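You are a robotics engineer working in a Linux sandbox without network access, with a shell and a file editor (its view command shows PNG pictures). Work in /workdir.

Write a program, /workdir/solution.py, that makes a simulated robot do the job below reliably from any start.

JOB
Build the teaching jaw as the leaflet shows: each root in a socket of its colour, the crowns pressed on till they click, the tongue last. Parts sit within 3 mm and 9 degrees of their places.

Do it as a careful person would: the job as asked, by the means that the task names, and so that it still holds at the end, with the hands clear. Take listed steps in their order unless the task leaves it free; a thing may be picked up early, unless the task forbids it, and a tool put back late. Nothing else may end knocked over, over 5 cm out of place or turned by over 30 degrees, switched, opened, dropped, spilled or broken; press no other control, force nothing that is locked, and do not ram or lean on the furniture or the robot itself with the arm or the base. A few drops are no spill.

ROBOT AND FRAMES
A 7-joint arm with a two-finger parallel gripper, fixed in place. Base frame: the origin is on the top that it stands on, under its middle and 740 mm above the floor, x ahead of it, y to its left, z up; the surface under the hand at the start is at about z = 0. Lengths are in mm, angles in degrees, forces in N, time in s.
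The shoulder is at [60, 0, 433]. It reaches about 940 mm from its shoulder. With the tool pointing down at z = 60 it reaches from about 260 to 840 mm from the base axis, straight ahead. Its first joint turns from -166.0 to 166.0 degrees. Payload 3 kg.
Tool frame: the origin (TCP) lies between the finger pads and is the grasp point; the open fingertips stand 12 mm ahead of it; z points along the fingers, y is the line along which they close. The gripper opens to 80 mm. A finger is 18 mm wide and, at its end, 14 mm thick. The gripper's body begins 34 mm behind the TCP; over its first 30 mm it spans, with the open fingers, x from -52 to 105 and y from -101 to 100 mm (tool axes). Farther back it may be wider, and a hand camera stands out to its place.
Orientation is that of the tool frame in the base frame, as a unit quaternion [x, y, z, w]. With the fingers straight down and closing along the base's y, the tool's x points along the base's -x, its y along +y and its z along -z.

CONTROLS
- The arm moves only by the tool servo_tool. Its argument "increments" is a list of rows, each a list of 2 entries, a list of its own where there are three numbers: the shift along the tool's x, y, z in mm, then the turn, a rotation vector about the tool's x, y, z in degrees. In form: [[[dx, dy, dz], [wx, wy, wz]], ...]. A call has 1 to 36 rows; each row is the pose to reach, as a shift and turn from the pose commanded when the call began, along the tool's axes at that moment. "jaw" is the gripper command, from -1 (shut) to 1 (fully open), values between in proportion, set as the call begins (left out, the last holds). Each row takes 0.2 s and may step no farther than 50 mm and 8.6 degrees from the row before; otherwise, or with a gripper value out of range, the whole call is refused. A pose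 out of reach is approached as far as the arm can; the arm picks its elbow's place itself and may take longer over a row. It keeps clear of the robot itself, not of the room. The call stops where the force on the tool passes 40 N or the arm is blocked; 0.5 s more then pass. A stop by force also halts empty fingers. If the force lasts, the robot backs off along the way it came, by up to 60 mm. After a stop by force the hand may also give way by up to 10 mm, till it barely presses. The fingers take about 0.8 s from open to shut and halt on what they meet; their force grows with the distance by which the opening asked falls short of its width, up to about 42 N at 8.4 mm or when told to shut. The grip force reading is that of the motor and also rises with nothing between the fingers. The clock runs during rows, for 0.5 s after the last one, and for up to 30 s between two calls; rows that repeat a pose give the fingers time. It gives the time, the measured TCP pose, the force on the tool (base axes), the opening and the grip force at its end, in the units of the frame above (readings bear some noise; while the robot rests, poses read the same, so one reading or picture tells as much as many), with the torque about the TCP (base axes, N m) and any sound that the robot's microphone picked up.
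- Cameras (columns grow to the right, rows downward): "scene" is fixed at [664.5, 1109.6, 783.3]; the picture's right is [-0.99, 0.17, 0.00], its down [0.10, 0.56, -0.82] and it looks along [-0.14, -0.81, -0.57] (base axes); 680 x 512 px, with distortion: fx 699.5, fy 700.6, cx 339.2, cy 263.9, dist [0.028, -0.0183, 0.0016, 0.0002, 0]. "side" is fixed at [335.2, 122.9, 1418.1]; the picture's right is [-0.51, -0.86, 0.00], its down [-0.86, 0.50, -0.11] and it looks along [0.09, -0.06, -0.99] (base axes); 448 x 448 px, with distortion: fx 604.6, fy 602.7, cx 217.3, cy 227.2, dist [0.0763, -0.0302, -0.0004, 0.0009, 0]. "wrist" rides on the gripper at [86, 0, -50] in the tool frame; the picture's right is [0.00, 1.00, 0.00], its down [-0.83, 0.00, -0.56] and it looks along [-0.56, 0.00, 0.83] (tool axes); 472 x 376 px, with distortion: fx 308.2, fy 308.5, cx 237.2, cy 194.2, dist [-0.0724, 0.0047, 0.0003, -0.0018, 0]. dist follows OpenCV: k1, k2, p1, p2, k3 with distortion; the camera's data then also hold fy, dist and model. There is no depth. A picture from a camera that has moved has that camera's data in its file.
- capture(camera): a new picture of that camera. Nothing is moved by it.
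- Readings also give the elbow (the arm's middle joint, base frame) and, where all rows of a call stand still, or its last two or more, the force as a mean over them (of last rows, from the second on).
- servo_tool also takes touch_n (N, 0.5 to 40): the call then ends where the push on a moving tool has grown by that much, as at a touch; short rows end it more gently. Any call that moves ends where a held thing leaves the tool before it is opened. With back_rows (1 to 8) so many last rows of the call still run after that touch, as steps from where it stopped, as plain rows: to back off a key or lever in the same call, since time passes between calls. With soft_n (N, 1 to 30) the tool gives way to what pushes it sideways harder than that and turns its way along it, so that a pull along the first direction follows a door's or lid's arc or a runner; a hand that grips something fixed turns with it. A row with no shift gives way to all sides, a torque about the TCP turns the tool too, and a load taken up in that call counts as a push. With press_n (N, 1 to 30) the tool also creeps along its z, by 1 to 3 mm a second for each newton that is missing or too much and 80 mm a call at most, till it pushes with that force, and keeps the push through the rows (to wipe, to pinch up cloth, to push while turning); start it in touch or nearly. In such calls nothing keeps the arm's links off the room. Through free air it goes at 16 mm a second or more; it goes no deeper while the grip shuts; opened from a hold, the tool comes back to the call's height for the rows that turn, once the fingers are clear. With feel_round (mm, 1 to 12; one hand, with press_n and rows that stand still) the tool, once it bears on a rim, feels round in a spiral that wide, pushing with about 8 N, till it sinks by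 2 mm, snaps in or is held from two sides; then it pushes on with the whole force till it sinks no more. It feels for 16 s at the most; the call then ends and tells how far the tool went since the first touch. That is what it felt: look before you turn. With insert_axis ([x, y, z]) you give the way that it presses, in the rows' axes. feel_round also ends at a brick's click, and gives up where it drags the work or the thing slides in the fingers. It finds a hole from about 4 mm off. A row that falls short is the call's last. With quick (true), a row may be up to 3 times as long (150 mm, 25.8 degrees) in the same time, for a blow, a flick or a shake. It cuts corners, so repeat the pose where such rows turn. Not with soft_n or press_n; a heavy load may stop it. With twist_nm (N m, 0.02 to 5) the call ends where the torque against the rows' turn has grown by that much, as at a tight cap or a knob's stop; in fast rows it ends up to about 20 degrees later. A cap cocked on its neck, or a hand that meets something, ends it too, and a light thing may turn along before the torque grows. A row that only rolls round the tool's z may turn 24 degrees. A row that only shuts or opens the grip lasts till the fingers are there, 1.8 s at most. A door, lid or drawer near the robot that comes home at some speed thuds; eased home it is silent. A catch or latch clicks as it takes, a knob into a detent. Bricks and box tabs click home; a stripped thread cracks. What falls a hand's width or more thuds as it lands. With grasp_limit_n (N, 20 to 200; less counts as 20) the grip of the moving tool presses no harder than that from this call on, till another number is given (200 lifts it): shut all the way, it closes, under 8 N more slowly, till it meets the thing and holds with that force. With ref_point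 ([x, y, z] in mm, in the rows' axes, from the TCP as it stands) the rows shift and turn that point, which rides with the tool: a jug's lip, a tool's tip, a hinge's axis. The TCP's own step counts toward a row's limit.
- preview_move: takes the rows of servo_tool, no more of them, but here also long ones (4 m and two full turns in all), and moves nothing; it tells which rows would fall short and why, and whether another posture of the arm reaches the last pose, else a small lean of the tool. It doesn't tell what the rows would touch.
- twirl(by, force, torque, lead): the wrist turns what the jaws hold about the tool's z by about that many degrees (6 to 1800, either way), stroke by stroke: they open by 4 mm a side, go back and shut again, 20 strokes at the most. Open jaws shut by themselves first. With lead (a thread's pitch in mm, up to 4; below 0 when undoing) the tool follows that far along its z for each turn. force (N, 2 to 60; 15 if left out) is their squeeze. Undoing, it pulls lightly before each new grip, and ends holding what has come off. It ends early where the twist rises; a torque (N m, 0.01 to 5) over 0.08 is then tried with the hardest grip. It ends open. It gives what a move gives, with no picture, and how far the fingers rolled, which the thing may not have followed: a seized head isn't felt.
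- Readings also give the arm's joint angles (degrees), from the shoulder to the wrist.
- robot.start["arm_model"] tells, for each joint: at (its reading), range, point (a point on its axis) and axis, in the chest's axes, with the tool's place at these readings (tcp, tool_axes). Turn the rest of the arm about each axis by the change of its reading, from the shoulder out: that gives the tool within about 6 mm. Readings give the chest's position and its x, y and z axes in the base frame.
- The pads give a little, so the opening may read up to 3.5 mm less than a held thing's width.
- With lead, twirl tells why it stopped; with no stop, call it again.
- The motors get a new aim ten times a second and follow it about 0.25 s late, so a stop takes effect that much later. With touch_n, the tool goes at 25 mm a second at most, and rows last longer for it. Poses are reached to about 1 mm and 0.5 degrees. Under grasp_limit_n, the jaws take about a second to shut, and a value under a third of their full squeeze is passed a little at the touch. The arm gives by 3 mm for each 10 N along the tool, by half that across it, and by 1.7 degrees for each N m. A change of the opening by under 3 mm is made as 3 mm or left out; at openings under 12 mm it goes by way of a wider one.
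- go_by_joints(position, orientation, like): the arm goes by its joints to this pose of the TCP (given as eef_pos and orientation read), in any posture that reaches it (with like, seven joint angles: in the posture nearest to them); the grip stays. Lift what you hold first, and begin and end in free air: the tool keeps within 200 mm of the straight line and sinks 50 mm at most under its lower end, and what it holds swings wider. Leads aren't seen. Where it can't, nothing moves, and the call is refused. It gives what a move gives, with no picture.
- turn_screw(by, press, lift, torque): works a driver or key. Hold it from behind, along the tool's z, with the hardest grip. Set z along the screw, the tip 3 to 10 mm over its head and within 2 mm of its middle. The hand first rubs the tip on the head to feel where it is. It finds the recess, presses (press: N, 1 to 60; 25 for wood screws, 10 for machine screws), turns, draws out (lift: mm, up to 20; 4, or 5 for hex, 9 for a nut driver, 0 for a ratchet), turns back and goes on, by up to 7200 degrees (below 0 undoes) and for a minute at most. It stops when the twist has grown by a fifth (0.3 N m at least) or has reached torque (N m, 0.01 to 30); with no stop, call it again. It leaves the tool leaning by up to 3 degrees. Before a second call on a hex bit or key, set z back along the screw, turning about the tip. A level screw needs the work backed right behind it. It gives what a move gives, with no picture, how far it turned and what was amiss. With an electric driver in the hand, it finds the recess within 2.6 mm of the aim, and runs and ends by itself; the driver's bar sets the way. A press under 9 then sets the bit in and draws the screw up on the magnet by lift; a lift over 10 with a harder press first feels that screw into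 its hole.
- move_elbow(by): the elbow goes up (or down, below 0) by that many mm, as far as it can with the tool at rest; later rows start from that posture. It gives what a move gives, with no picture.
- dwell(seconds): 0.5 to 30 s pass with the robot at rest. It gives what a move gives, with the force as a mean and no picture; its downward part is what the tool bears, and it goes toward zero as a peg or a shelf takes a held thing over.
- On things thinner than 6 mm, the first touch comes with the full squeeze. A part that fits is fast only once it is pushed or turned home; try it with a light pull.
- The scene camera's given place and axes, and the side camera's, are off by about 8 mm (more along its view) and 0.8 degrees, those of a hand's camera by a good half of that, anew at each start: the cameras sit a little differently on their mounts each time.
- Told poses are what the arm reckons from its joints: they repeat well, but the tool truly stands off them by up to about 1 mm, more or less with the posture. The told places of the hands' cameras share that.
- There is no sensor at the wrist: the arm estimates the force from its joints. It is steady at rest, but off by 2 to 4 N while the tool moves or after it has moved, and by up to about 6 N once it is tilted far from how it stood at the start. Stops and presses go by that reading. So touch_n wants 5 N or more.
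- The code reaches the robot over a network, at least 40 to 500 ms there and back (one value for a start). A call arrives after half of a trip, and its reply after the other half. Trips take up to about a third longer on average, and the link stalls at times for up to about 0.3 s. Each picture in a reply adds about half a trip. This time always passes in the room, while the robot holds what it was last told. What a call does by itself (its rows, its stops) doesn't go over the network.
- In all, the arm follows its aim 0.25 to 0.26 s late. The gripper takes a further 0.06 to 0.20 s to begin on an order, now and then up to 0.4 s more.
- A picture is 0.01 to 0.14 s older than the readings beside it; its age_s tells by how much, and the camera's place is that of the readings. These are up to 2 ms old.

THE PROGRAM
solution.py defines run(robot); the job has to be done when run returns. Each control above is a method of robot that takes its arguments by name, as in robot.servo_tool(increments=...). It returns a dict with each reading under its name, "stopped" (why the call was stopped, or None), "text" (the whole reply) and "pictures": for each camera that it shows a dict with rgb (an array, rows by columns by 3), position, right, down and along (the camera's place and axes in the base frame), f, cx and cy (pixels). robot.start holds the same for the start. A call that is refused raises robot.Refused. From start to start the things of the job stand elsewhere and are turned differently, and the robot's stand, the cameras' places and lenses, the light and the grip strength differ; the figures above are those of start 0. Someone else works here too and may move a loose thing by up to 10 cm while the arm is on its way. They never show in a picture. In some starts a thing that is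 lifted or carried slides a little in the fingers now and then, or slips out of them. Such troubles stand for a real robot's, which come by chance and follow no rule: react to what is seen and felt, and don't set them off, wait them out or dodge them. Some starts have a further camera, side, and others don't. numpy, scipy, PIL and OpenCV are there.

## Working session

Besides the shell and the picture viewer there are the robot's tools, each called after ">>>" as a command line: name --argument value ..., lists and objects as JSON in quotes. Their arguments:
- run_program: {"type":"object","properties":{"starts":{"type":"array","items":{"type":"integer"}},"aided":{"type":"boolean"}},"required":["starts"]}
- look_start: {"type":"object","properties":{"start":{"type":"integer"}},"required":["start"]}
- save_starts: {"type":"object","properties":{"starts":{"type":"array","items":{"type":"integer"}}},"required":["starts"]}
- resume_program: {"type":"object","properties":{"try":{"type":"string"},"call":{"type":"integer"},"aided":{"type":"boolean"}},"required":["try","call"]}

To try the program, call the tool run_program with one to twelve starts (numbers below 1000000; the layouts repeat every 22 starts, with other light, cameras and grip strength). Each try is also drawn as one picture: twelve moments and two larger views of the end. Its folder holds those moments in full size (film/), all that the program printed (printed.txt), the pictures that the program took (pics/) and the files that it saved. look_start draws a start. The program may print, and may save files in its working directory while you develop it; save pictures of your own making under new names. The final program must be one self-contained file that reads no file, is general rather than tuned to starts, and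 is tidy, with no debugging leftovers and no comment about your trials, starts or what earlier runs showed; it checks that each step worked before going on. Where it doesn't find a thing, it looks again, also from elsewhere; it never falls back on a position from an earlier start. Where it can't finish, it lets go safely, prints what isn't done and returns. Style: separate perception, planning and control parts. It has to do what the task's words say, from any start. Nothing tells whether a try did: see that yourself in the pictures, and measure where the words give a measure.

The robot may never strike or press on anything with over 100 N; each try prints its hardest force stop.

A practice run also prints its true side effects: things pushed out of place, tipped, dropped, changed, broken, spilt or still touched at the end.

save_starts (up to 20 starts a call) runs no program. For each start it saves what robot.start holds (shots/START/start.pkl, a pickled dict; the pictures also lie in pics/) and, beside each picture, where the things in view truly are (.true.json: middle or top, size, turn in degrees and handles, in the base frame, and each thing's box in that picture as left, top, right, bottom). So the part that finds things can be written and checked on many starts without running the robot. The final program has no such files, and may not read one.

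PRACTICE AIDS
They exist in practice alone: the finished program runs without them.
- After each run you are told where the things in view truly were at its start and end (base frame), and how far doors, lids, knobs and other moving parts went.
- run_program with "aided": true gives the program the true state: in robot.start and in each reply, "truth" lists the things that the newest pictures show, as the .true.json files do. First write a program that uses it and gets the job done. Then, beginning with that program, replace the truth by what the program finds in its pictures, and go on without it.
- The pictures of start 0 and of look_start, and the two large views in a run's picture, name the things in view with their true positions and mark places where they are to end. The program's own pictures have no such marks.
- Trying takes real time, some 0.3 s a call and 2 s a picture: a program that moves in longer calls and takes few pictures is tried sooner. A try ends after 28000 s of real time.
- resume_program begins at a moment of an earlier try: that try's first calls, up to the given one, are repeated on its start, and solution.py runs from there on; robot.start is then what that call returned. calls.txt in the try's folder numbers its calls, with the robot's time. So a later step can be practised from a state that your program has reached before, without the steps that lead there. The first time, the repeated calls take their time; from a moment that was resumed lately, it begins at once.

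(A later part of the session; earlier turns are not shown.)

```bash
cd /workdir && wc -l src/*.py && cat build.sh
```

```text
    85 src/00_head.py
   187 src/10_shapes.py
   151 src/20_view.py
   134 src/21_fit.py
    92 src/22_find.py
   270 src/23_parts.py
   174 src/24_scene.py
    85 src/30_kin.py
   161 src/31_plan.py
   299 src/32_grasp.py
    95 src/40_arm.py
   494 src/50_job.py
  2227 total
#!/bin/sh
# prog.py = clean program (lines marked "# DEV" dropped); solution.py = with DEV lines + recording tail, unless called with "final"
cd /workdir && cat src/[0-9]*.py | grep -v '# DEV$' > prog.py
if [ "$1" = final ]; then cp prog.py solution.py; else cat src/[0-9]*.py dbg_tail.py > solution.py; fi
```

```bash
cd /workdir && cat src/00_head.py src/10_shapes.py
```

```text
"""Builds the teaching jaw: roots into their sockets, crowns pressed on, the tongue last.

The file has five parts: the kit's shapes, perception, planning, control and the job itself.
Lengths are in mm, angles in degrees, and poses are 4 x 4 matrices in the base frame.
"""
import copy
import functools
import itertools
from dataclasses import dataclass, replace

import cv2
import numpy as np
from scipy import ndimage
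from scipy.optimize import linear_sum_assignment
from scipy.sparse.csgraph import dijkstra
from scipy.spatial import ConvexHull
from scipy.spatial.transform import Rotation

UP = np.array([0.0, 0.0, 1.0])


def pose(position=(0, 0, 0), turn=(0, 0, 0)):
    """Pose from a position and a rotation vector."""
    T = np.eye(4)
    T[:3, :3] = cv2.Rodrigues(np.radians(np.asarray(turn, float)))[0]
    T[:3, 3] = position
    return T


def flat(x, y, z, yaw):
    """Upright pose, turned by yaw about the vertical."""
    return pose((x, y, z), (0, 0, yaw))


def shifted(T, by):
    """The pose moved along the base axes."""
    return pose(by) @ T


def inverse(T):
    inv = np.eye(4)
    inv[:3, :3] = T[:3, :3].T
    inv[:3, 3] = -T[:3, :3].T @ T[:3, 3]
    return inv


def place(T, points):
    return np.asarray(points, float) @ T[:3, :3].T + T[:3, 3]


def turn_of(T):
    return Rotation.from_matrix(T[:3, :3]).as_rotvec(degrees=True)


def yaw_of(T):
    return np.degrees(np.arctan2(T[1, 0], T[0, 0]))


def tilt_of(T):
    return np.degrees(np.arccos(np.clip(T[2, 2], -1, 1)))


def difference(A, B):
    """Distance and angle between two poses."""
    D = inverse(A) @ B
    return np.linalg.norm(D[:3, 3]), np.linalg.norm(turn_of(D))


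def between(A, B, share):
    D = inverse(A) @ B
    return A @ pose(share * D[:3, 3], share * turn_of(D))


def wrap(angle, period=360):
    return (angle + period / 2) % period - period / 2


def unit(v):
    return v / np.maximum(np.linalg.norm(v, axis=-1, keepdims=True), 1e-9)


def lattice(*axes):
    return np.stack(np.meshgrid(*axes, indexing="ij"), -1)



# ======================================================================================
# The kit: every thing is a set of convex pieces, each of one colour
# ======================================================================================

FACETS = unit(np.array([d for d in itertools.product((-1, 0, 1), repeat=3) if any(d)]
                       + [(x, y, 0) for x in (-2, -1, 1, 2) for y in (-2, -1, 1, 2) if abs(x) != abs(y)]
                       + [(0, -3 ** 0.5, 1), (0, 3 ** 0.5, -1)], float))
ROOT_FOOT, RIM_HEIGHT, TRAY_HEIGHT, TRAY_FLOOR = 18.0, 42.6, 16.0, 4.0


class Shape:
    def __init__(self, name, pieces):
        self.name = name
        self.colours = [colour for colour, _ in pieces]
        self.pieces = [corners for _, corners in pieces]
        self.bounds = np.array([(corners @ FACETS.T).max(0) for corners in self.pieces])
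        self.corners = np.vstack(self.pieces)
        low, high = self.corners.min(0), self.corners.max(0)
        self.middle, self.half = (low + high) / 2, (high - low) / 2
        self.radius = np.linalg.norm(self.corners - self.middle, axis=1).max()


class Kind(Shape):
    """A part to be fitted: how high it is held, where it goes, and whether it goes in one way round only."""

    def __init__(self, name, pieces, grip, places, foot=ROOT_FOOT, keyed=False):
        super().__init__(name, pieces)
        self.grip, self.keyed = grip, keyed
        self.seats = [flat(x, y, foot, yaw) for x, y, yaw in places]
        self.rooted = foot == ROOT_FOOT


@dataclass(eq=False)
class Thing:
    shape: Shape
    pose: np.ndarray

    @property
    def middle(self):
        return place(self.pose, self.shape.middle)


def loft(z, x, y, power=2.0, taper=0.0, shift=0.0, corners=32):
    """Corners of a body through level rings, given their heights and half sizes; a high power squares them."""
    angle = (np.arange(corners) + 0.5) * 2 * np.pi / corners
    u, v = (np.sign(w) * np.abs(w) ** (2 / power) for w in (np.cos(angle), np.sin(angle)))
    z, x, y, shift = (column[:, None] for column in np.broadcast_arrays(np.atleast_1d(z), x, y, shift))
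    return np.stack([u * (x - taper * v * y), shift + v * y, z + 0 * u], -1).reshape(-1, 3)


def block(x, y, z):
    return lattice(x, y, z).reshape(-1, 3).astype(float)


def root(colour, x, y, taper=0.0):
    inset = np.array([2.5, 1.2, 0, 0])
    return [(colour, loft([0, 2.4, 7, 24.6], x - inset, y - inset, 14, taper, corners=16))]


def cusps(colour, x, y, base, top, size):
    heights = [base, (base + 3 * top) / 4, top]
    hill = loft(heights, size[0] * np.array([1, 0.52, 0.18]), size[1] * np.array([1, 0.52, 0.18]), corners=12)
    return [(colour, hill + (dx, dy, 0)) for dx in sorted({-x, x}) for dy in (-y, y)]


def crown(colours, z, x, y, power, hills):
    """A crown's side, and its top with the cusps, which on metal looks unlike the side."""
    side, top = colours
    cap = loft([z[-1], z[-1] + 1], [x[-1], x[-1] - 0.4], [y[-1], y[-1] - 0.4], power)
    return [(side, loft(z, x, y, power)), (top, cap)] + cusps(top, *hills)


def stump(colour, collar, power, peg):
    return [(colour, loft([24.6, 27], *collar, power)),
            (colour, loft([27, 36.8, 38.5], peg[0] - np.array([0, 0, 1.1]), peg[1] - np.array([0, 0, 1.1]), 14,
                          corners=16))]


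# The sockets along the arch: place (x, y, yaw) in the jaw's frame, colour, and half sizes and taper of the rim.
HALF_ARCH = [(-92.4, 54.6, -80.2), (-86.2, 23.2, -77.7), (-78.0, -9.7, -73.2), (-68.8, -36.5, -66.8),
             (-58.5, -57.3, -59.0), (-44.8, -75.05, -43.6), (-27.8, -86.3, -24.1), (-9.5, -91.25, -7.55)]
ARCH = HALF_ARCH + [(-x, y, -yaw) for x, y, yaw in HALF_ARCH[::-1]]
ARCH_COLOURS = ("purple orange red yellow yellow green blue blue "
                "blue blue green yellow black orange metal purple").split()
RIM_SIZES = {"blue": (8.0, 9.85, 0.13), "green": (9.4, 11.55, 0.13), "yellow": (10.45, 12.45, 0),
             "black": (9.7, 11.3, 0), "orange": (15.15, 13.4, 0), "red": (14.95, 13.3, 0),
             "metal": (12.0, 10.45, 0), "purple": (13.3, 11.7, 0)}


def sockets(colour):
    return [spot for spot, its in zip(ARCH, ARCH_COLOURS) if its == colour]


def gum():
    spots = [(-95.9, 75.0, -81)] + ARCH + [(95.9, 75.0, 81)]
    widths = np.array([21, 22.1, 23.7, 23.5, 21.2, 20.4, 19.2, 17.7, 17.5])
    slices = [place(flat(x, y, 0, yaw), loft([12, 34.5, 42.3], 0, width - np.array([0, 2.4, 4.5]), 14, corners=8))
              for (x, y, yaw), width in zip(spots, np.r_[widths, widths[::-1]])]
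    return [("pink", np.vstack(pair)) for pair in zip(slices, slices[1:])]


RIMS = Shape("socket rims", [
    (colour, place(flat(x, y, 0, yaw), loft(RIM_HEIGHT, *RIM_SIZES[colour][:2], 12, RIM_SIZES[colour][2])))
    for (x, y, yaw), colour in zip(ARCH, ARCH_COLOURS)])
JAW = Shape("jaw", [("grey", loft([0, 12], 119.4, 115.2, 15, shift=-2.6, corners=48)),
                    ("pink", loft([12, 27, 30], [24.1, 25.3, 22.8], [44.6, 45.9, 43.4], 2.6, shift=21.2)),
                    ("pink", loft([30, 39], 7, 20.4, 40, 0.105, 21, corners=8))] + gum())
TRAY = Shape("tray", [("grey", loft([0, TRAY_HEIGHT], 54.7, 106.3, 20, corners=48))])
HOLES = {TRAY: block([-27, 27], [-78, -26, 26, 78], [TRAY_FLOOR]), JAW: [(x, y, ROOT_FOOT) for x, y, _ in ARCH]}
LEAFLET = Shape("leaflet", [("paper", place(pose((0, 0, 1), (-30, 0, 0)), block([-211, 211], [0, 2], [0, 298]))),
                            ("paper", block([-211, 211], [0, 193], [0, 3]))])
GLOVE_BOX = Shape("glove box", [("navy", block([-110, 110], [-57.5, 57.5], [0, 56]))])
JAR = Shape("jar", [("green", loft([0, 41], 31, 31))])
BYSTANDERS = [LEAFLET, GLOVE_BOX, JAR]
STAND = Shape("stand", [("black", block([-205, 150], [-130, 220], [65, 105])),
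                        ("paper", loft([0, 70], 122, 122)), ("paper", loft([100, 350], 90, 90) + (60, 0, 0)),
                        ("navy", loft([100, 1200], 40, 40) + (-150, 170, 0))])

INCISOR = Kind("incisor", root("blue", 4.7, 6.1, 0.135) + [("ivory", loft(
    [24.6, 27.5, 30, 34, 39, 44, 48, 49.7], [5.9, 6.6, 7.2, 7.7, 8.3, 8.5, 8.3, 7.6],
    [7.4, 8.4, 8.6, 8.4, 6.8, 4.3, 1.9, 0.9], 2.5, shift=[0, 0, 0, 0, -0.55, -1.3, -1.9, -1.8]))],
    38.0, sockets("blue"), keyed=True)
CANINE = Kind("canine", root("green", 5.9, 7.75, 0.13) + [("ivory", loft(
    [24.6, 27.5, 30, 35, 40, 44, 48, 51, 52.4], [7.3, 8.0, 8.6, 9.7, 10.1, 9.3, 6.6, 3.1, 0.5],
    [9.3, 10.25, 10.55, 10.3, 8.9, 6.9, 4.5, 2.5, 1.0], 2.45, shift=[0, 0, 0, 0, -0.3, -0.8, -1.3, -1.6, -1.9]))],
    38.0, sockets("green"), keyed=True)
PREMOLAR = Kind("premolar", root("yellow", 7.05, 8.45) + [("ivory", loft(
    [24.5, 27.5, 31, 36, 41, 44.1], [9.15, 9.96, 10.4, 10.6, 10.4, 9.6], [10.5, 11.4, 11.9, 12.1, 11.9, 11.6], 2.43))]
    + cusps("ivory", 0, 7.2, 44.3, 48, (7.9, 5.4)), 39.0, sockets("yellow"))
MOLAR = Kind("molar", root("orange", 11.45, 9.8) + [("ivory", loft(
    [24.6, 27.6, 30.5, 35, 39, 42.3], [14.05, 15.05, 15.5, 15.8, 15.6, 15.2], [13.15, 14.2, 14.6, 14.85, 14.65, 14.1],
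    3.1))] + cusps("ivory", 7.3, 7.0, 42.6, 46.5, (7.2, 7.0)), 39.0, sockets("orange"))
WISDOM = Kind("wisdom tooth", root("purple", 9.55, 8.05) + [("ivory", loft(
    [24.5, 27.5, 30, 34, 38, 40], [12.25, 13.4, 13.8, 13.9, 13.7, 13.4], [11.4, 12.45, 12.9, 13.0, 12.8, 12.45],
    3.05))] + cusps("ivory", 6.5, 6.4, 41.1, 44.2, (6.1, 5.9)), 39.0, sockets("purple"))
IMPLANT = Kind("implant", [("metal", loft([0, 2, 16], [5.2, 6.7, 6.7], [5.2, 6.7, 6.7], corners=16)),
                           ("metal", loft([16, 24.6], 8.6, 6.5, 14, corners=16))]
               + stump("metal", (13.8, 12.9), 3, (7.7, 6.25)), 41.0, sockets("metal"))
PREMOLAR_STUMP = Kind("premolar stump", root("black", 6.6, 8.1) + stump("ivory", (9.2, 10.5), 2.43, (5.65, 6.9)),
                      41.0, sockets("black"))
MOLAR_STUMP = Kind("molar stump", root("red", 11.4, 9.8) + stump("ivory", (13.8, 12.9), 3, (9.9, 8.95)),
                   41.0, sockets("red"))
WHITE_CROWN = Kind("white crown", crown(
    ("white", "white"), [0, 3, 7, 11, 13.8], [14.1, 15.3, 15.8, 15.6, 15.25], [13.2, 14.3, 14.8, 14.6, 14.25], 3.1,
    (7.3, 7.0, 15, 18.2, (7.2, 7.0))), 14.5, sockets("metal"), 45.3)
STEEL_CROWN = Kind("steel crown", crown(
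    ("mirror", "metal"), [0, 3, 8, 14.7], [9.2, 10.0, 10.4, 9.95], [10.5, 11.4, 11.9, 11.15], 2.5,
    (0, 6.75, 15.7, 20, (7.55, 4.9))), 14.5, sockets("black"), 45.3)
GOLD_CROWN = Kind("gold crown", crown(
    ("olive", "gold"), [0, 3, 7, 13.8], [13.6, 14.7, 15.1, 15.2], [12.8, 13.9, 14.3, 14.2], 3.0,
    (7.3, 6.8, 14.8, 18, (6.95, 6.45))), 14.5, sockets("red"), 45.3)
TONGUE = Kind("tongue", [("pink", loft([0, 2, 10, 15.2, 19.2, 22.7, 25.3], [22.6, 24.6, 24.8, 23.7, 21.1, 14.5, 6],
                                       [47.1, 49.7, 49.8, 48, 44.4, 35.1, 20], 2.48, -0.072, corners=40))],
              15.0, [(0, 21.2, 0)], 30.0, keyed=True)

# The leaflet's steps, in three stages: the roots, the crowns and the tongue.
STAGES = [[[INCISOR], [CANINE], [PREMOLAR], [MOLAR], [WISDOM], [IMPLANT, PREMOLAR_STUMP, MOLAR_STUMP]],
          [[WHITE_CROWN, STEEL_CROWN, GOLD_CROWN]],
          [[TONGUE]]]
KINDS = [kind for stage in STAGES for step in stage for kind in step]
CROWN_OF = {IMPLANT: WHITE_CROWN, PREMOLAR_STUMP: STEEL_CROWN, MOLAR_STUMP: GOLD_CROWN}

FINGERTIP = 12


@functools.cache
def hand_balls(gap):
    """The hand as balls (x, y, z, radius) in the tool's frame; the fingers come first."""
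    def balls(radius, x, y, z):
        points = block(x, y, z)
        return np.c_[points, np.full(len(points), radius)]

    finger = np.vstack([balls(0.5, [-8.5, 8.5], [0.5, 13.5], [11.5]),
                        balls(2, [-7, -2.3, 2.3, 7], [2, 7, 12], [10, 5, 0]),
                        balls(4, [-5, 0, 5], [4, 12], [-6, -12]), balls(6, [-4, 4], [7, 18], [-20, -28])])
    finger[:, 1] += gap / 2
    return np.vstack([finger, finger * (1, -1, 1, 1),
                      balls(10, [-11, 11], np.linspace(-91, 91, 17), [-44]),
                      balls(26, [0], np.linspace(-76, 76, 7), [-62, -85]),
                      balls(7, [-46, -36], [-11, 0, 11], [-48, -60, -72]),
                      balls(18, [91], [-7, 7], [-58]), balls(14, [60], [0], [-78]),
                      balls(50, [0], [0], [-125, -165]), balls(58, [0], [0], [-205, -245])])


FINGER_BALLS = int((hand_balls(0)[:, 2] > -30).sum())
```

```bash
cd /workdir && cat src/20_view.py src/21_fit.py src/22_find.py
```

```text
# ======================================================================================
# Perception: pictures
# ======================================================================================

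CAMERA_PITCH = 34.18
CAMERA_MOUNT = pose((86, 0, -50), (0, -CAMERA_PITCH, 0)) @ pose(turn=(0, 0, 90))
FINGER_ROW = 265

# Tones are log brightness, redness and blueness, balanced so that the table has TABLE_TONE. A colour runs from a pale
# to a full (redness, blueness), within a tolerance, and between two brightnesses.
TABLE_TONE = np.array([4.55, -0.26, -0.10], np.float32)
PALETTE = {"table": ((-0.27, -0.03), (-0.24, -0.18), 0.06, (0, 9)),
           "paper": ((-0.01, 0.01), (0.09, -0.05), 0.06, (3.9, 9)),
           "grey": ((-0.01, 0.01), (0.09, -0.01), 0.04, (4.1, 9)),
           "white": ((-0.03, 0.02), (0.05, -0.05), 0.04, (4.7, 9)),
           "metal": ((-0.08, 0.02), (0.01, -0.01), 0.05, (3.7, 5.2)),
           "black": ((-0.14, -0.08), (0.05, -0.03), 0.06, (0, 3.9)),
           "ivory": ((-0.01, -0.10), (0.18, -0.17), 0.045, (4.2, 9)),
           "gold": ((0.10, -0.40), (0.30, -1.20), 0.12, (0, 9)),
           "olive": ((-0.15, -0.40), (0.15, -1.00), 0.14, (0, 4.6)),
           "yellow": ((0.11, -0.42), (0.22, -1.30), 0.08, (0, 9)),
           "orange": ((0.30, -0.28), (0.68, -0.85), 0.085, (0, 9)),
           "red": ((0.38, -0.10), (1.15, -0.14), 0.06, (0, 9)),
           "pink": ((0.35, 0.03), (0.80, 0.09), 0.055, (0, 9)),
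           "purple": ((0.07, 0.21), (0.38, 0.68), 0.075, (0, 9)),
           "blue": ((-0.18, 0.27), (-0.60, 0.50), 0.10, (0, 9)),
           "navy": ((-0.20, 0.42), (-1.00, 0.62), 0.11, (0, 9)),
           "green": ((-0.39, -0.33), (-0.82, -0.52), 0.08, (0, 9))}


def likeness(tones, colour):
    """How well balanced tones match a colour, from 0 to 1."""
    pale, full, tolerance, (darkest, brightest) = PALETTE[colour]
    run = np.subtract(full, pale, dtype=np.float32)
    offset = tones[..., 1:] - np.float32(pale)
    offset -= (offset @ run / (run @ run)).clip(0, 1)[..., None] * run
    beyond = tones[..., 0] - tones[..., 0].clip(darkest, brightest)
    return np.exp(-((offset[..., 0] ** 2 + offset[..., 1] ** 2) / tolerance ** 2 + (beyond / 0.15) ** 2) / 2)


class Camera:
    """A camera's lens, and what has been measured of how its told place is off."""

    def __init__(self, picture):
        self.K = np.array([[picture["f"], 0, picture["cx"]], [0, picture.get("fy", picture["f"]), picture["cy"]],
                           [0, 0, 1.0]])
        self.size = picture["rgb"].shape[1::-1]
        distortion = np.array(picture.get("dist", np.zeros(5)), float)
        self.maps = cv2.initUndistortRectifyMap(self.K, distortion, None, self.K, self.size, cv2.CV_32FC1)
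        self.correction = np.eye(4)
        self.offsets = []
        self.cast = np.zeros(3, np.float32)

    def balance(self, views):
        """Measures the colour cast on the table, which fills most of the views."""
        tones = np.vstack([view.raw[::4, ::4].reshape(-1, 3) for view in views])
        for reach in (0.16, 0.1, 0.08):
            table = np.linalg.norm((tones - self.cast - TABLE_TONE)[:, 1:], axis=1) < reach
            if table.mean() > 0.02:
                self.cast = np.median(tones[table], 0) - TABLE_TONE


class View:
    """An undistorted picture as log brightness, redness and blueness, and the place it was taken from."""

    def __init__(self, camera, picture, tool=None, gap=None):
        self.camera, self.gap = camera, gap
        self.told = pose(picture["position"])
        axes = np.transpose([picture["right"], picture["down"], picture["along"]])
        self.told[:3, :3] = Rotation.from_matrix(axes).as_matrix()
        if tool is not None:
            camera.offsets.append(tool[:3, 3] - self.tool[:3, 3])
            self.told = shifted(self.told, np.mean(camera.offsets[-30:], 0))
        rgb = cv2.remap(picture["rgb"].astype(np.float32), *camera.maps, cv2.INTER_CUBIC,
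                        borderMode=cv2.BORDER_REPLICATE)
        red, green, blue = cv2.split(np.log(cv2.GaussianBlur(rgb.clip(0), (0, 0), 0.5) + 12))
        self.raw = np.dstack([(red + green + blue) / 3, red - green, blue - green])
        self.settle()

    def settle(self):
        """Takes up the camera's correction, and masks the fingers."""
        self.pose = self.told @ self.camera.correction
        self.usable = np.pad(np.ones(np.subtract(self.raw.shape[:2], 4), np.uint8), 2)
        if self.gap is not None:
            finger = np.vstack([block([-10, 10], [-1, 16], [13, -10]), block([-12, 12], [0, 30], [-25])])
            for side in (-1, 1):
                self.paint(self.usable, place(self.tool, (finger + (0, self.gap / 2, 0)) * (1, side, 1)), 0)

    @property
    def tool(self):
        return self.told @ inverse(CAMERA_MOUNT)

    @property
    def eye(self):
        return self.pose[:3, 3]

    def project(self, points):
        rays = place(inverse(self.pose), points) @ self.camera.K.T
        return rays[..., :2] / np.maximum(rays[..., 2:], 1e-3)

    def tones(self, pixels):
        return sample(self.raw, pixels) - self.camera.cast

    def paint(self, image, corners, value):
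        """Fills the silhouette of a convex body."""
        hull = cv2.convexHull(np.clip(self.project(corners) * 16, -1e6, 1e6).astype(np.int32))
        cv2.fillConvexPoly(image, hull, value, shift=4)

    def cover(self, image, thing, value):
        for piece in thing.shape.pieces:
            self.paint(image, place(thing.pose, piece), value)

    def sees(self, points):
        return sample(self.usable, self.project(points)) > 0

    def faces(self, thing):
        corners = thing.shape.corners
        return self.sees(place(thing.pose, corners[::len(corners) // 24 + 1])).mean() > 0.3


def sample(image, pixels):
    """The image's values at these pixels, and zero outside it."""
    count = pixels.size // 2
    width = min(max(count, 1), 4096)
    rows = np.zeros((-(-max(count, 1) // width) * width, 2), np.float32)
    rows[:count] = pixels.reshape(-1, 2).clip(-9, 9999)
    values = cv2.remap(image, rows.reshape(-1, width, 2), None, cv2.INTER_LINEAR)
    return values.reshape(len(rows), -1)[:count].reshape(pixels.shape[:-1] + image.shape[2:])


def blocked(eyes, points, T, bounds):
    """Which lines of sight pass through one of the convex pieces with these bounds at pose T."""
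    eyes, points = place(inverse(T), eyes), place(inverse(T), points)
    slope = ((points - eyes) @ FACETS.T)[..., None, :] + 1e-9
    crossing = (bounds - (eyes @ FACETS.T)[..., None, :]) / slope
    enter = np.where(slope < 0, crossing, 0).max(-1)
    leave = np.where(slope > 0, crossing, 0.997).min(-1)
    return (enter < np.minimum(leave, 0.997)).any(-1)


def hidden(eye, points, things):
    """Which points lie behind or inside one of the things."""
    result = np.zeros(len(points), bool)
    sight = unit(points - eye)
    for thing in things:
        near = np.linalg.norm(np.cross(sight, thing.middle - eye), axis=1) < thing.shape.radius
        if near.any():
            result[near] |= blocked(eye, points[near], thing.pose, thing.shape.bounds)
    return result


# ======================================================================================
# Perception: fitting a shape's outline to the edges in several views
# ======================================================================================

UPRIGHT = (30, 30, 0.01, 0.01, 0.01, 60)
FREE = (30, 30, 30, 60, 60, 60)


def outline(view, thing, others, step):
    """Visible points of the thing's outline, their outward normals in the picture and their pieces' numbers."""
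    shape = thing.shape
    bodies = np.split(place(thing.pose, shape.corners), np.cumsum([len(piece) for piece in shape.pieces])[:-1])
    points, normals, numbers, hulls = [], [], [], []
    for number, corners in enumerate(bodies):
        pixels = view.project(corners).clip(-3000, 3000)
        hull = cv2.convexHull(pixels.astype(np.float32), returnPoints=False)[:, 0]
        after = np.append(hull[1:], hull[0])
        sides = pixels[after] - pixels[hull]
        lengths = np.hypot(*sides.T) + 1e-9
        outward = sides[:, ::-1] * (1, -1) / lengths[:, None]
        ends = np.cumsum(lengths)
        along = np.arange(step / 2, ends[-1], step)
        side = np.searchsorted(ends, along)
        share = ((ends[side] - along) / lengths[side])[:, None]
        points.append(share * corners[hull[side]] + (1 - share) * corners[after[side]])
        normals.append(outward[side])
        numbers.append(np.full(len(side), number))
        hulls.append((outward, (outward * pixels[hull]).sum(1)))
    points, normals, numbers = np.vstack(points), np.vstack(normals), np.concatenate(numbers)
    colours = np.array(shape.colours)
    shown = view.sees(points) & (colours[numbers] != "mirror")
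    points, normals, numbers = points[shown], normals[shown], numbers[shown]
    beside = view.project(points) + 0.7 * normals
    covered = np.zeros(len(points), bool)
    for number, (outward, offsets) in enumerate(hulls):
        inside = ((beside @ outward.T - offsets).max(1) < 0.3) & (numbers != number) & ~covered
        unlike = inside & (colours[numbers] != colours[number])
        if unlike.any():
            inside[unlike] = blocked(view.eye, points[unlike], thing.pose, shape.bounds[number:number + 1])
        covered |= inside
    covered[~covered] = hidden(view.eye, points[~covered], others)
    return points[~covered], normals[~covered], numbers[~covered]


def edges(view, pixels, normals, colours, spread):
    """For each outline point: how far out the likeliest edge lies (pixels), and how clear it is (0 to 1)."""
    reach = int(2 * max(2, 2.5 * spread)) + 5
    offsets = np.arange(-reach, reach + 1) / 2
    profiles = view.tones(pixels[:, None] + offsets[:, None] * normals[:, None])
    slopes = ndimage.gaussian_filter1d(profiles, 1.3, axis=1, order=1, mode="nearest")
    slope = np.linalg.norm(slopes * (2, 3.5, 3.5), axis=2)
    clear = slope / (slope + 0.1)
    rating = clear ** 2 * np.exp(-(offsets / spread) ** 2 / 4.5)
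    rating[:, 1:-1] *= (slope[:, 1:-1] >= slope[:, :-2]) & (slope[:, 1:-1] > slope[:, 2:])
    rating = rating[:, 3:-3]
    for colour in set(colours):
        rows = colours == colour
        like = likeness(profiles[rows], colour)
        rating[rows] *= (0.25 + like[:, :-6]) * (1.25 - like[:, 6:])
    rows, best = np.arange(len(pixels)), rating.argmax(1) + 3
    before, at, after = (slope[rows, best + k] for k in (-1, 0, 1))
    fine = np.clip((before - after) / (2 * (before - 2 * at + after) - 1e-9), -0.5, 0.5)
    return offsets[best] + fine / 2, clear[rows, best] * (rating.max(1) > 0)


@dataclass(eq=False)
class Fit:
    thing: Thing
    support: float = 0.0
    paint: float = 0.0
    count: int = 0

    @property
    def score(self):
        return self.support * self.paint * self.count / (self.count + 40)


def fit(thing, views, spreads, slack=UPRIGHT, others=(), axes=np.eye(3), calibrate=False):
    """Moves the thing till its outline lies on the edges in the views.

    The spreads say, round by round, how many mm off it may still be. The slack says how freely it shifts along and
    turns about the axes. Every view may be off by a little, as the arm's readings are; with calibrate, the place of
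    the camera on its mount is found as well.
    """
    thing = Thing(thing.shape, thing.pose)
    views = [view for view in views if view.faces(thing)]
    if not views:
        return Fit(thing)
    mount = np.array([4, 4, 8, 0.6, 0.6, 0.6]) * (1 if calibrate else 1e-4)
    give = np.concatenate([slack, mount, np.full(3 * len(views), 0.35)])
    state = np.zeros(len(give))
    for spread in spreads:
        rows, misses, weights, tolerances, paints = [], [], [], [], []
        for k, view in enumerate(views):
            columns = slice(12 + 3 * k, 15 + 3 * k)
            eye, turned, f = view.eye, view.pose[:3, :3], view.camera.K[0, 0]
            scale = f / np.linalg.norm(thing.middle - eye)
            seen = Thing(thing.shape, shifted(thing.pose, state[columns]))
            points, normals, numbers = outline(view, seen, others, max(2.0, thing.shape.radius * scale / 25))
            if len(points) < 6:
                continue
            pixels, colours = view.project(points), np.array(thing.shape.colours)[numbers]
            miss, clear = edges(view, pixels, normals, colours, max(0.8, spread * scale))
            local = (points - eye) @ turned
            pull = np.c_[normals, -(normals * local[:, :2]).sum(1) / local[:, 2]] * f / local[:, 2:]
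            row = np.zeros((len(points), len(give)))
            row[:, columns] = pull @ turned.T
            row[:, :3] = row[:, columns] @ axes
            row[:, 3:6] = np.radians(np.cross(points - thing.middle, row[:, columns])) @ axes
            row[:, 6:12] = -np.c_[pull, np.radians(np.cross(local, pull))]
            rows.append(row), misses.append(miss), weights.append(clear)
            tolerances.append(np.full(len(miss), max(0.8, spread * scale)))
            inner = view.tones(pixels - normals * max(1.6, 1.2 * scale))
            paints += [(colour, likeness(inner[colours == colour], colour)) for colour in set(colours)]
        if not rows:
            return Fit(thing)
        J, miss, clear, tolerance = np.vstack(rows), *map(np.concatenate, (misses, weights, tolerances))
        step = np.zeros(len(give))
        for _ in range(4):
            weighted = J.T * (clear ** 2 / (1 + ((miss - J @ step) / (0.6 * tolerance)) ** 2) / tolerance)
            step = np.linalg.solve(weighted @ J + np.diag(give ** -2), weighted @ miss - state / give ** 2)
        state += step
        about = pose(thing.middle)
        thing.pose = about @ pose(axes @ step[:3], axes @ step[3:6]) @ inverse(about) @ thing.pose
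        if calibrate:
            views[0].camera.correction = views[0].camera.correction @ pose(step[6:9], step[9:12])
            for view in views:
                view.settle()
    support = np.mean(clear * np.exp(-((miss - J @ step) / (0.8 * tolerance)) ** 2))
    by_colour = [np.concatenate([like for its, like in paints if its == colour]) for colour in dict(paints)]
    paint = np.mean([(like.sum() + 1) / (len(like) + 2) for like in by_colour])
    return Fit(thing, support, paint, len(miss))


# ======================================================================================
# Perception: finding the jaw and the fixtures
# ======================================================================================

def level(height, cell):
    """A level grid over all that the arm reaches."""
    return lattice(np.arange(-300, 1150, cell), np.arange(-900, 1000, cell), [height])[:, :, 0].astype(float)


def colour_map(views, points, colour, others=()):
    """How often the views show that colour at each point."""
    like = seen = 0
    for view in views:
        shown = view.usable.copy()
        for thing in others:
            view.cover(shown, thing, 0)
        pixels = view.project(points)
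        weight = sample(shown, pixels)
        like, seen = like + weight * likeness(view.tones(pixels), colour), seen + weight
    return like / (seen + 0.3)


def best_overlay(evidence, ground, wanted, unwanted, yaws):
    """Slides and turns a template of wanted and unwanted points over a map; gives the best score and pose."""
    cell = ground[1, 0, 0] - ground[0, 0, 0]
    reach = int(np.linalg.norm(np.vstack([wanted, unwanted])[:, :2], axis=1).max() / cell) + 1
    best = (-np.inf, None)
    for yaw in yaws:
        kernel = np.zeros((2 * reach + 1,) * 2, np.float32)
        for points, sign in ((wanted, 1), (unwanted, -1)):
            cells = np.round(place(flat(0, 0, 0, yaw), points)[:, :2] / cell).astype(int) + reach
            np.add.at(kernel, tuple(cells.T), sign / len(points))
        scores = sum(cv2.filter2D(values.astype(np.float32), -1, weights, borderType=cv2.BORDER_CONSTANT)
                     for values, weights in ((evidence, kernel.clip(0)), (evidence.clip(0), kernel.clip(max=0))))
        at = np.unravel_index(scores.argmax(), scores.shape)
        if scores[at] > best[0]:
            best = (scores[at], flat(*ground[at][:2], 0, yaw))
    return best


def spot_jaw(views):
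    """Roughly where the jaw stands, from its pink arch, or None."""
    ground = level(30, 6)
    arch = [flat(x, y, 0, yaw) for x, y, yaw in ARCH]
    wanted = [place(spot, block([-7, 7], [-15, 15], [0])) for spot in arch] + [block([-12, 12], [-9, 11, 31, 51], [0])]
    unwanted = [place(spot, block([-7, 7], [-45], [0])) for spot in arch]
    unwanted += [block([-46, 46], [15, 35, 55, 75], [0]), block([-90, -30, 30, 90], [105], [0])]
    score, found = best_overlay(colour_map(views, ground, "pink"), ground, np.vstack(wanted), np.vstack(unwanted),
                                range(0, 360, 4))
    return Thing(JAW, found) if score > 0.25 else None


def fit_jaw(jaw, views, others=(), calibrate=False, slack=UPRIGHT):
    """The jaw fitted by its outline and then by its sockets' rims."""
    body = fit(jaw, views, [6, 4, 3, 2, 1.5, 1], slack, others, calibrate=calibrate)
    rims = fit(Thing(RIMS, body.thing.pose), views, [1.5, 1, 0.8, 0.6], (1, 1, 0.01, 0.01, 0.01, 0.3), others,
               calibrate=calibrate)
    count = body.count + rims.count
    support = (body.support * body.count + rims.support * rims.count) / max(count, 1)
    return Fit(Thing(JAW, (rims if rims.count > 60 else body).thing.pose), support, body.paint, count)


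class Table:
    """The table's top, as far as it is seen, as a convex polygon."""

    def __init__(self, views):
        ground = level(0, 10)
        green = ndimage.binary_opening(colour_map(views, ground, "table") > 0.35, np.ones((3, 3)))
        self.sides = ConvexHull(ground[green][:, :2]).equations

    def margin(self, points):
        """How far inside its edge the points lie."""
        return -(points[..., :2] @ self.sides[:, :2].T + self.sides[:, 2]).max(-1)


def find_fixture(shape, views, others, table):
    """A thing of one colour that stands on the table, found by its footprint, or None."""
    colour = shape.colours[0]
    ground = level(0 if shape is LEAFLET else shape.corners[:, 2].max(), 8)
    evidence = colour_map(views, ground, colour, others) * (table.margin(ground) > 0)
    evidence = ndimage.grey_closing(evidence, 7) - 0.5 * colour_map(views, ground, "table", others)
    inner, outer = (shape.middle + block(*[np.linspace(-half, half, 12) for half in shape.half[:2] + margin], [0])
                    for margin in (-6, 16))
    outer = outer[(np.abs(outer - shape.middle)[:, :2] > shape.half[:2] + 15).any(1)]
    _, guess = best_overlay(evidence, ground, inner, outer, range(0, 180, 5))
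    centre = pose(shape.middle)
    guesses = [guess @ centre @ flat(0, y, 0, yaw) @ inverse(centre) for y in (-20, 0, 20) for yaw in (0, 180)]
    best = max((fit(Thing(shape, T), views, [16, 12, 8, 5, 3, 2, 1.5], others=others) for T in guesses),
               key=lambda found: found.score)
    return best.thing if best.score > 0.12 else None
```

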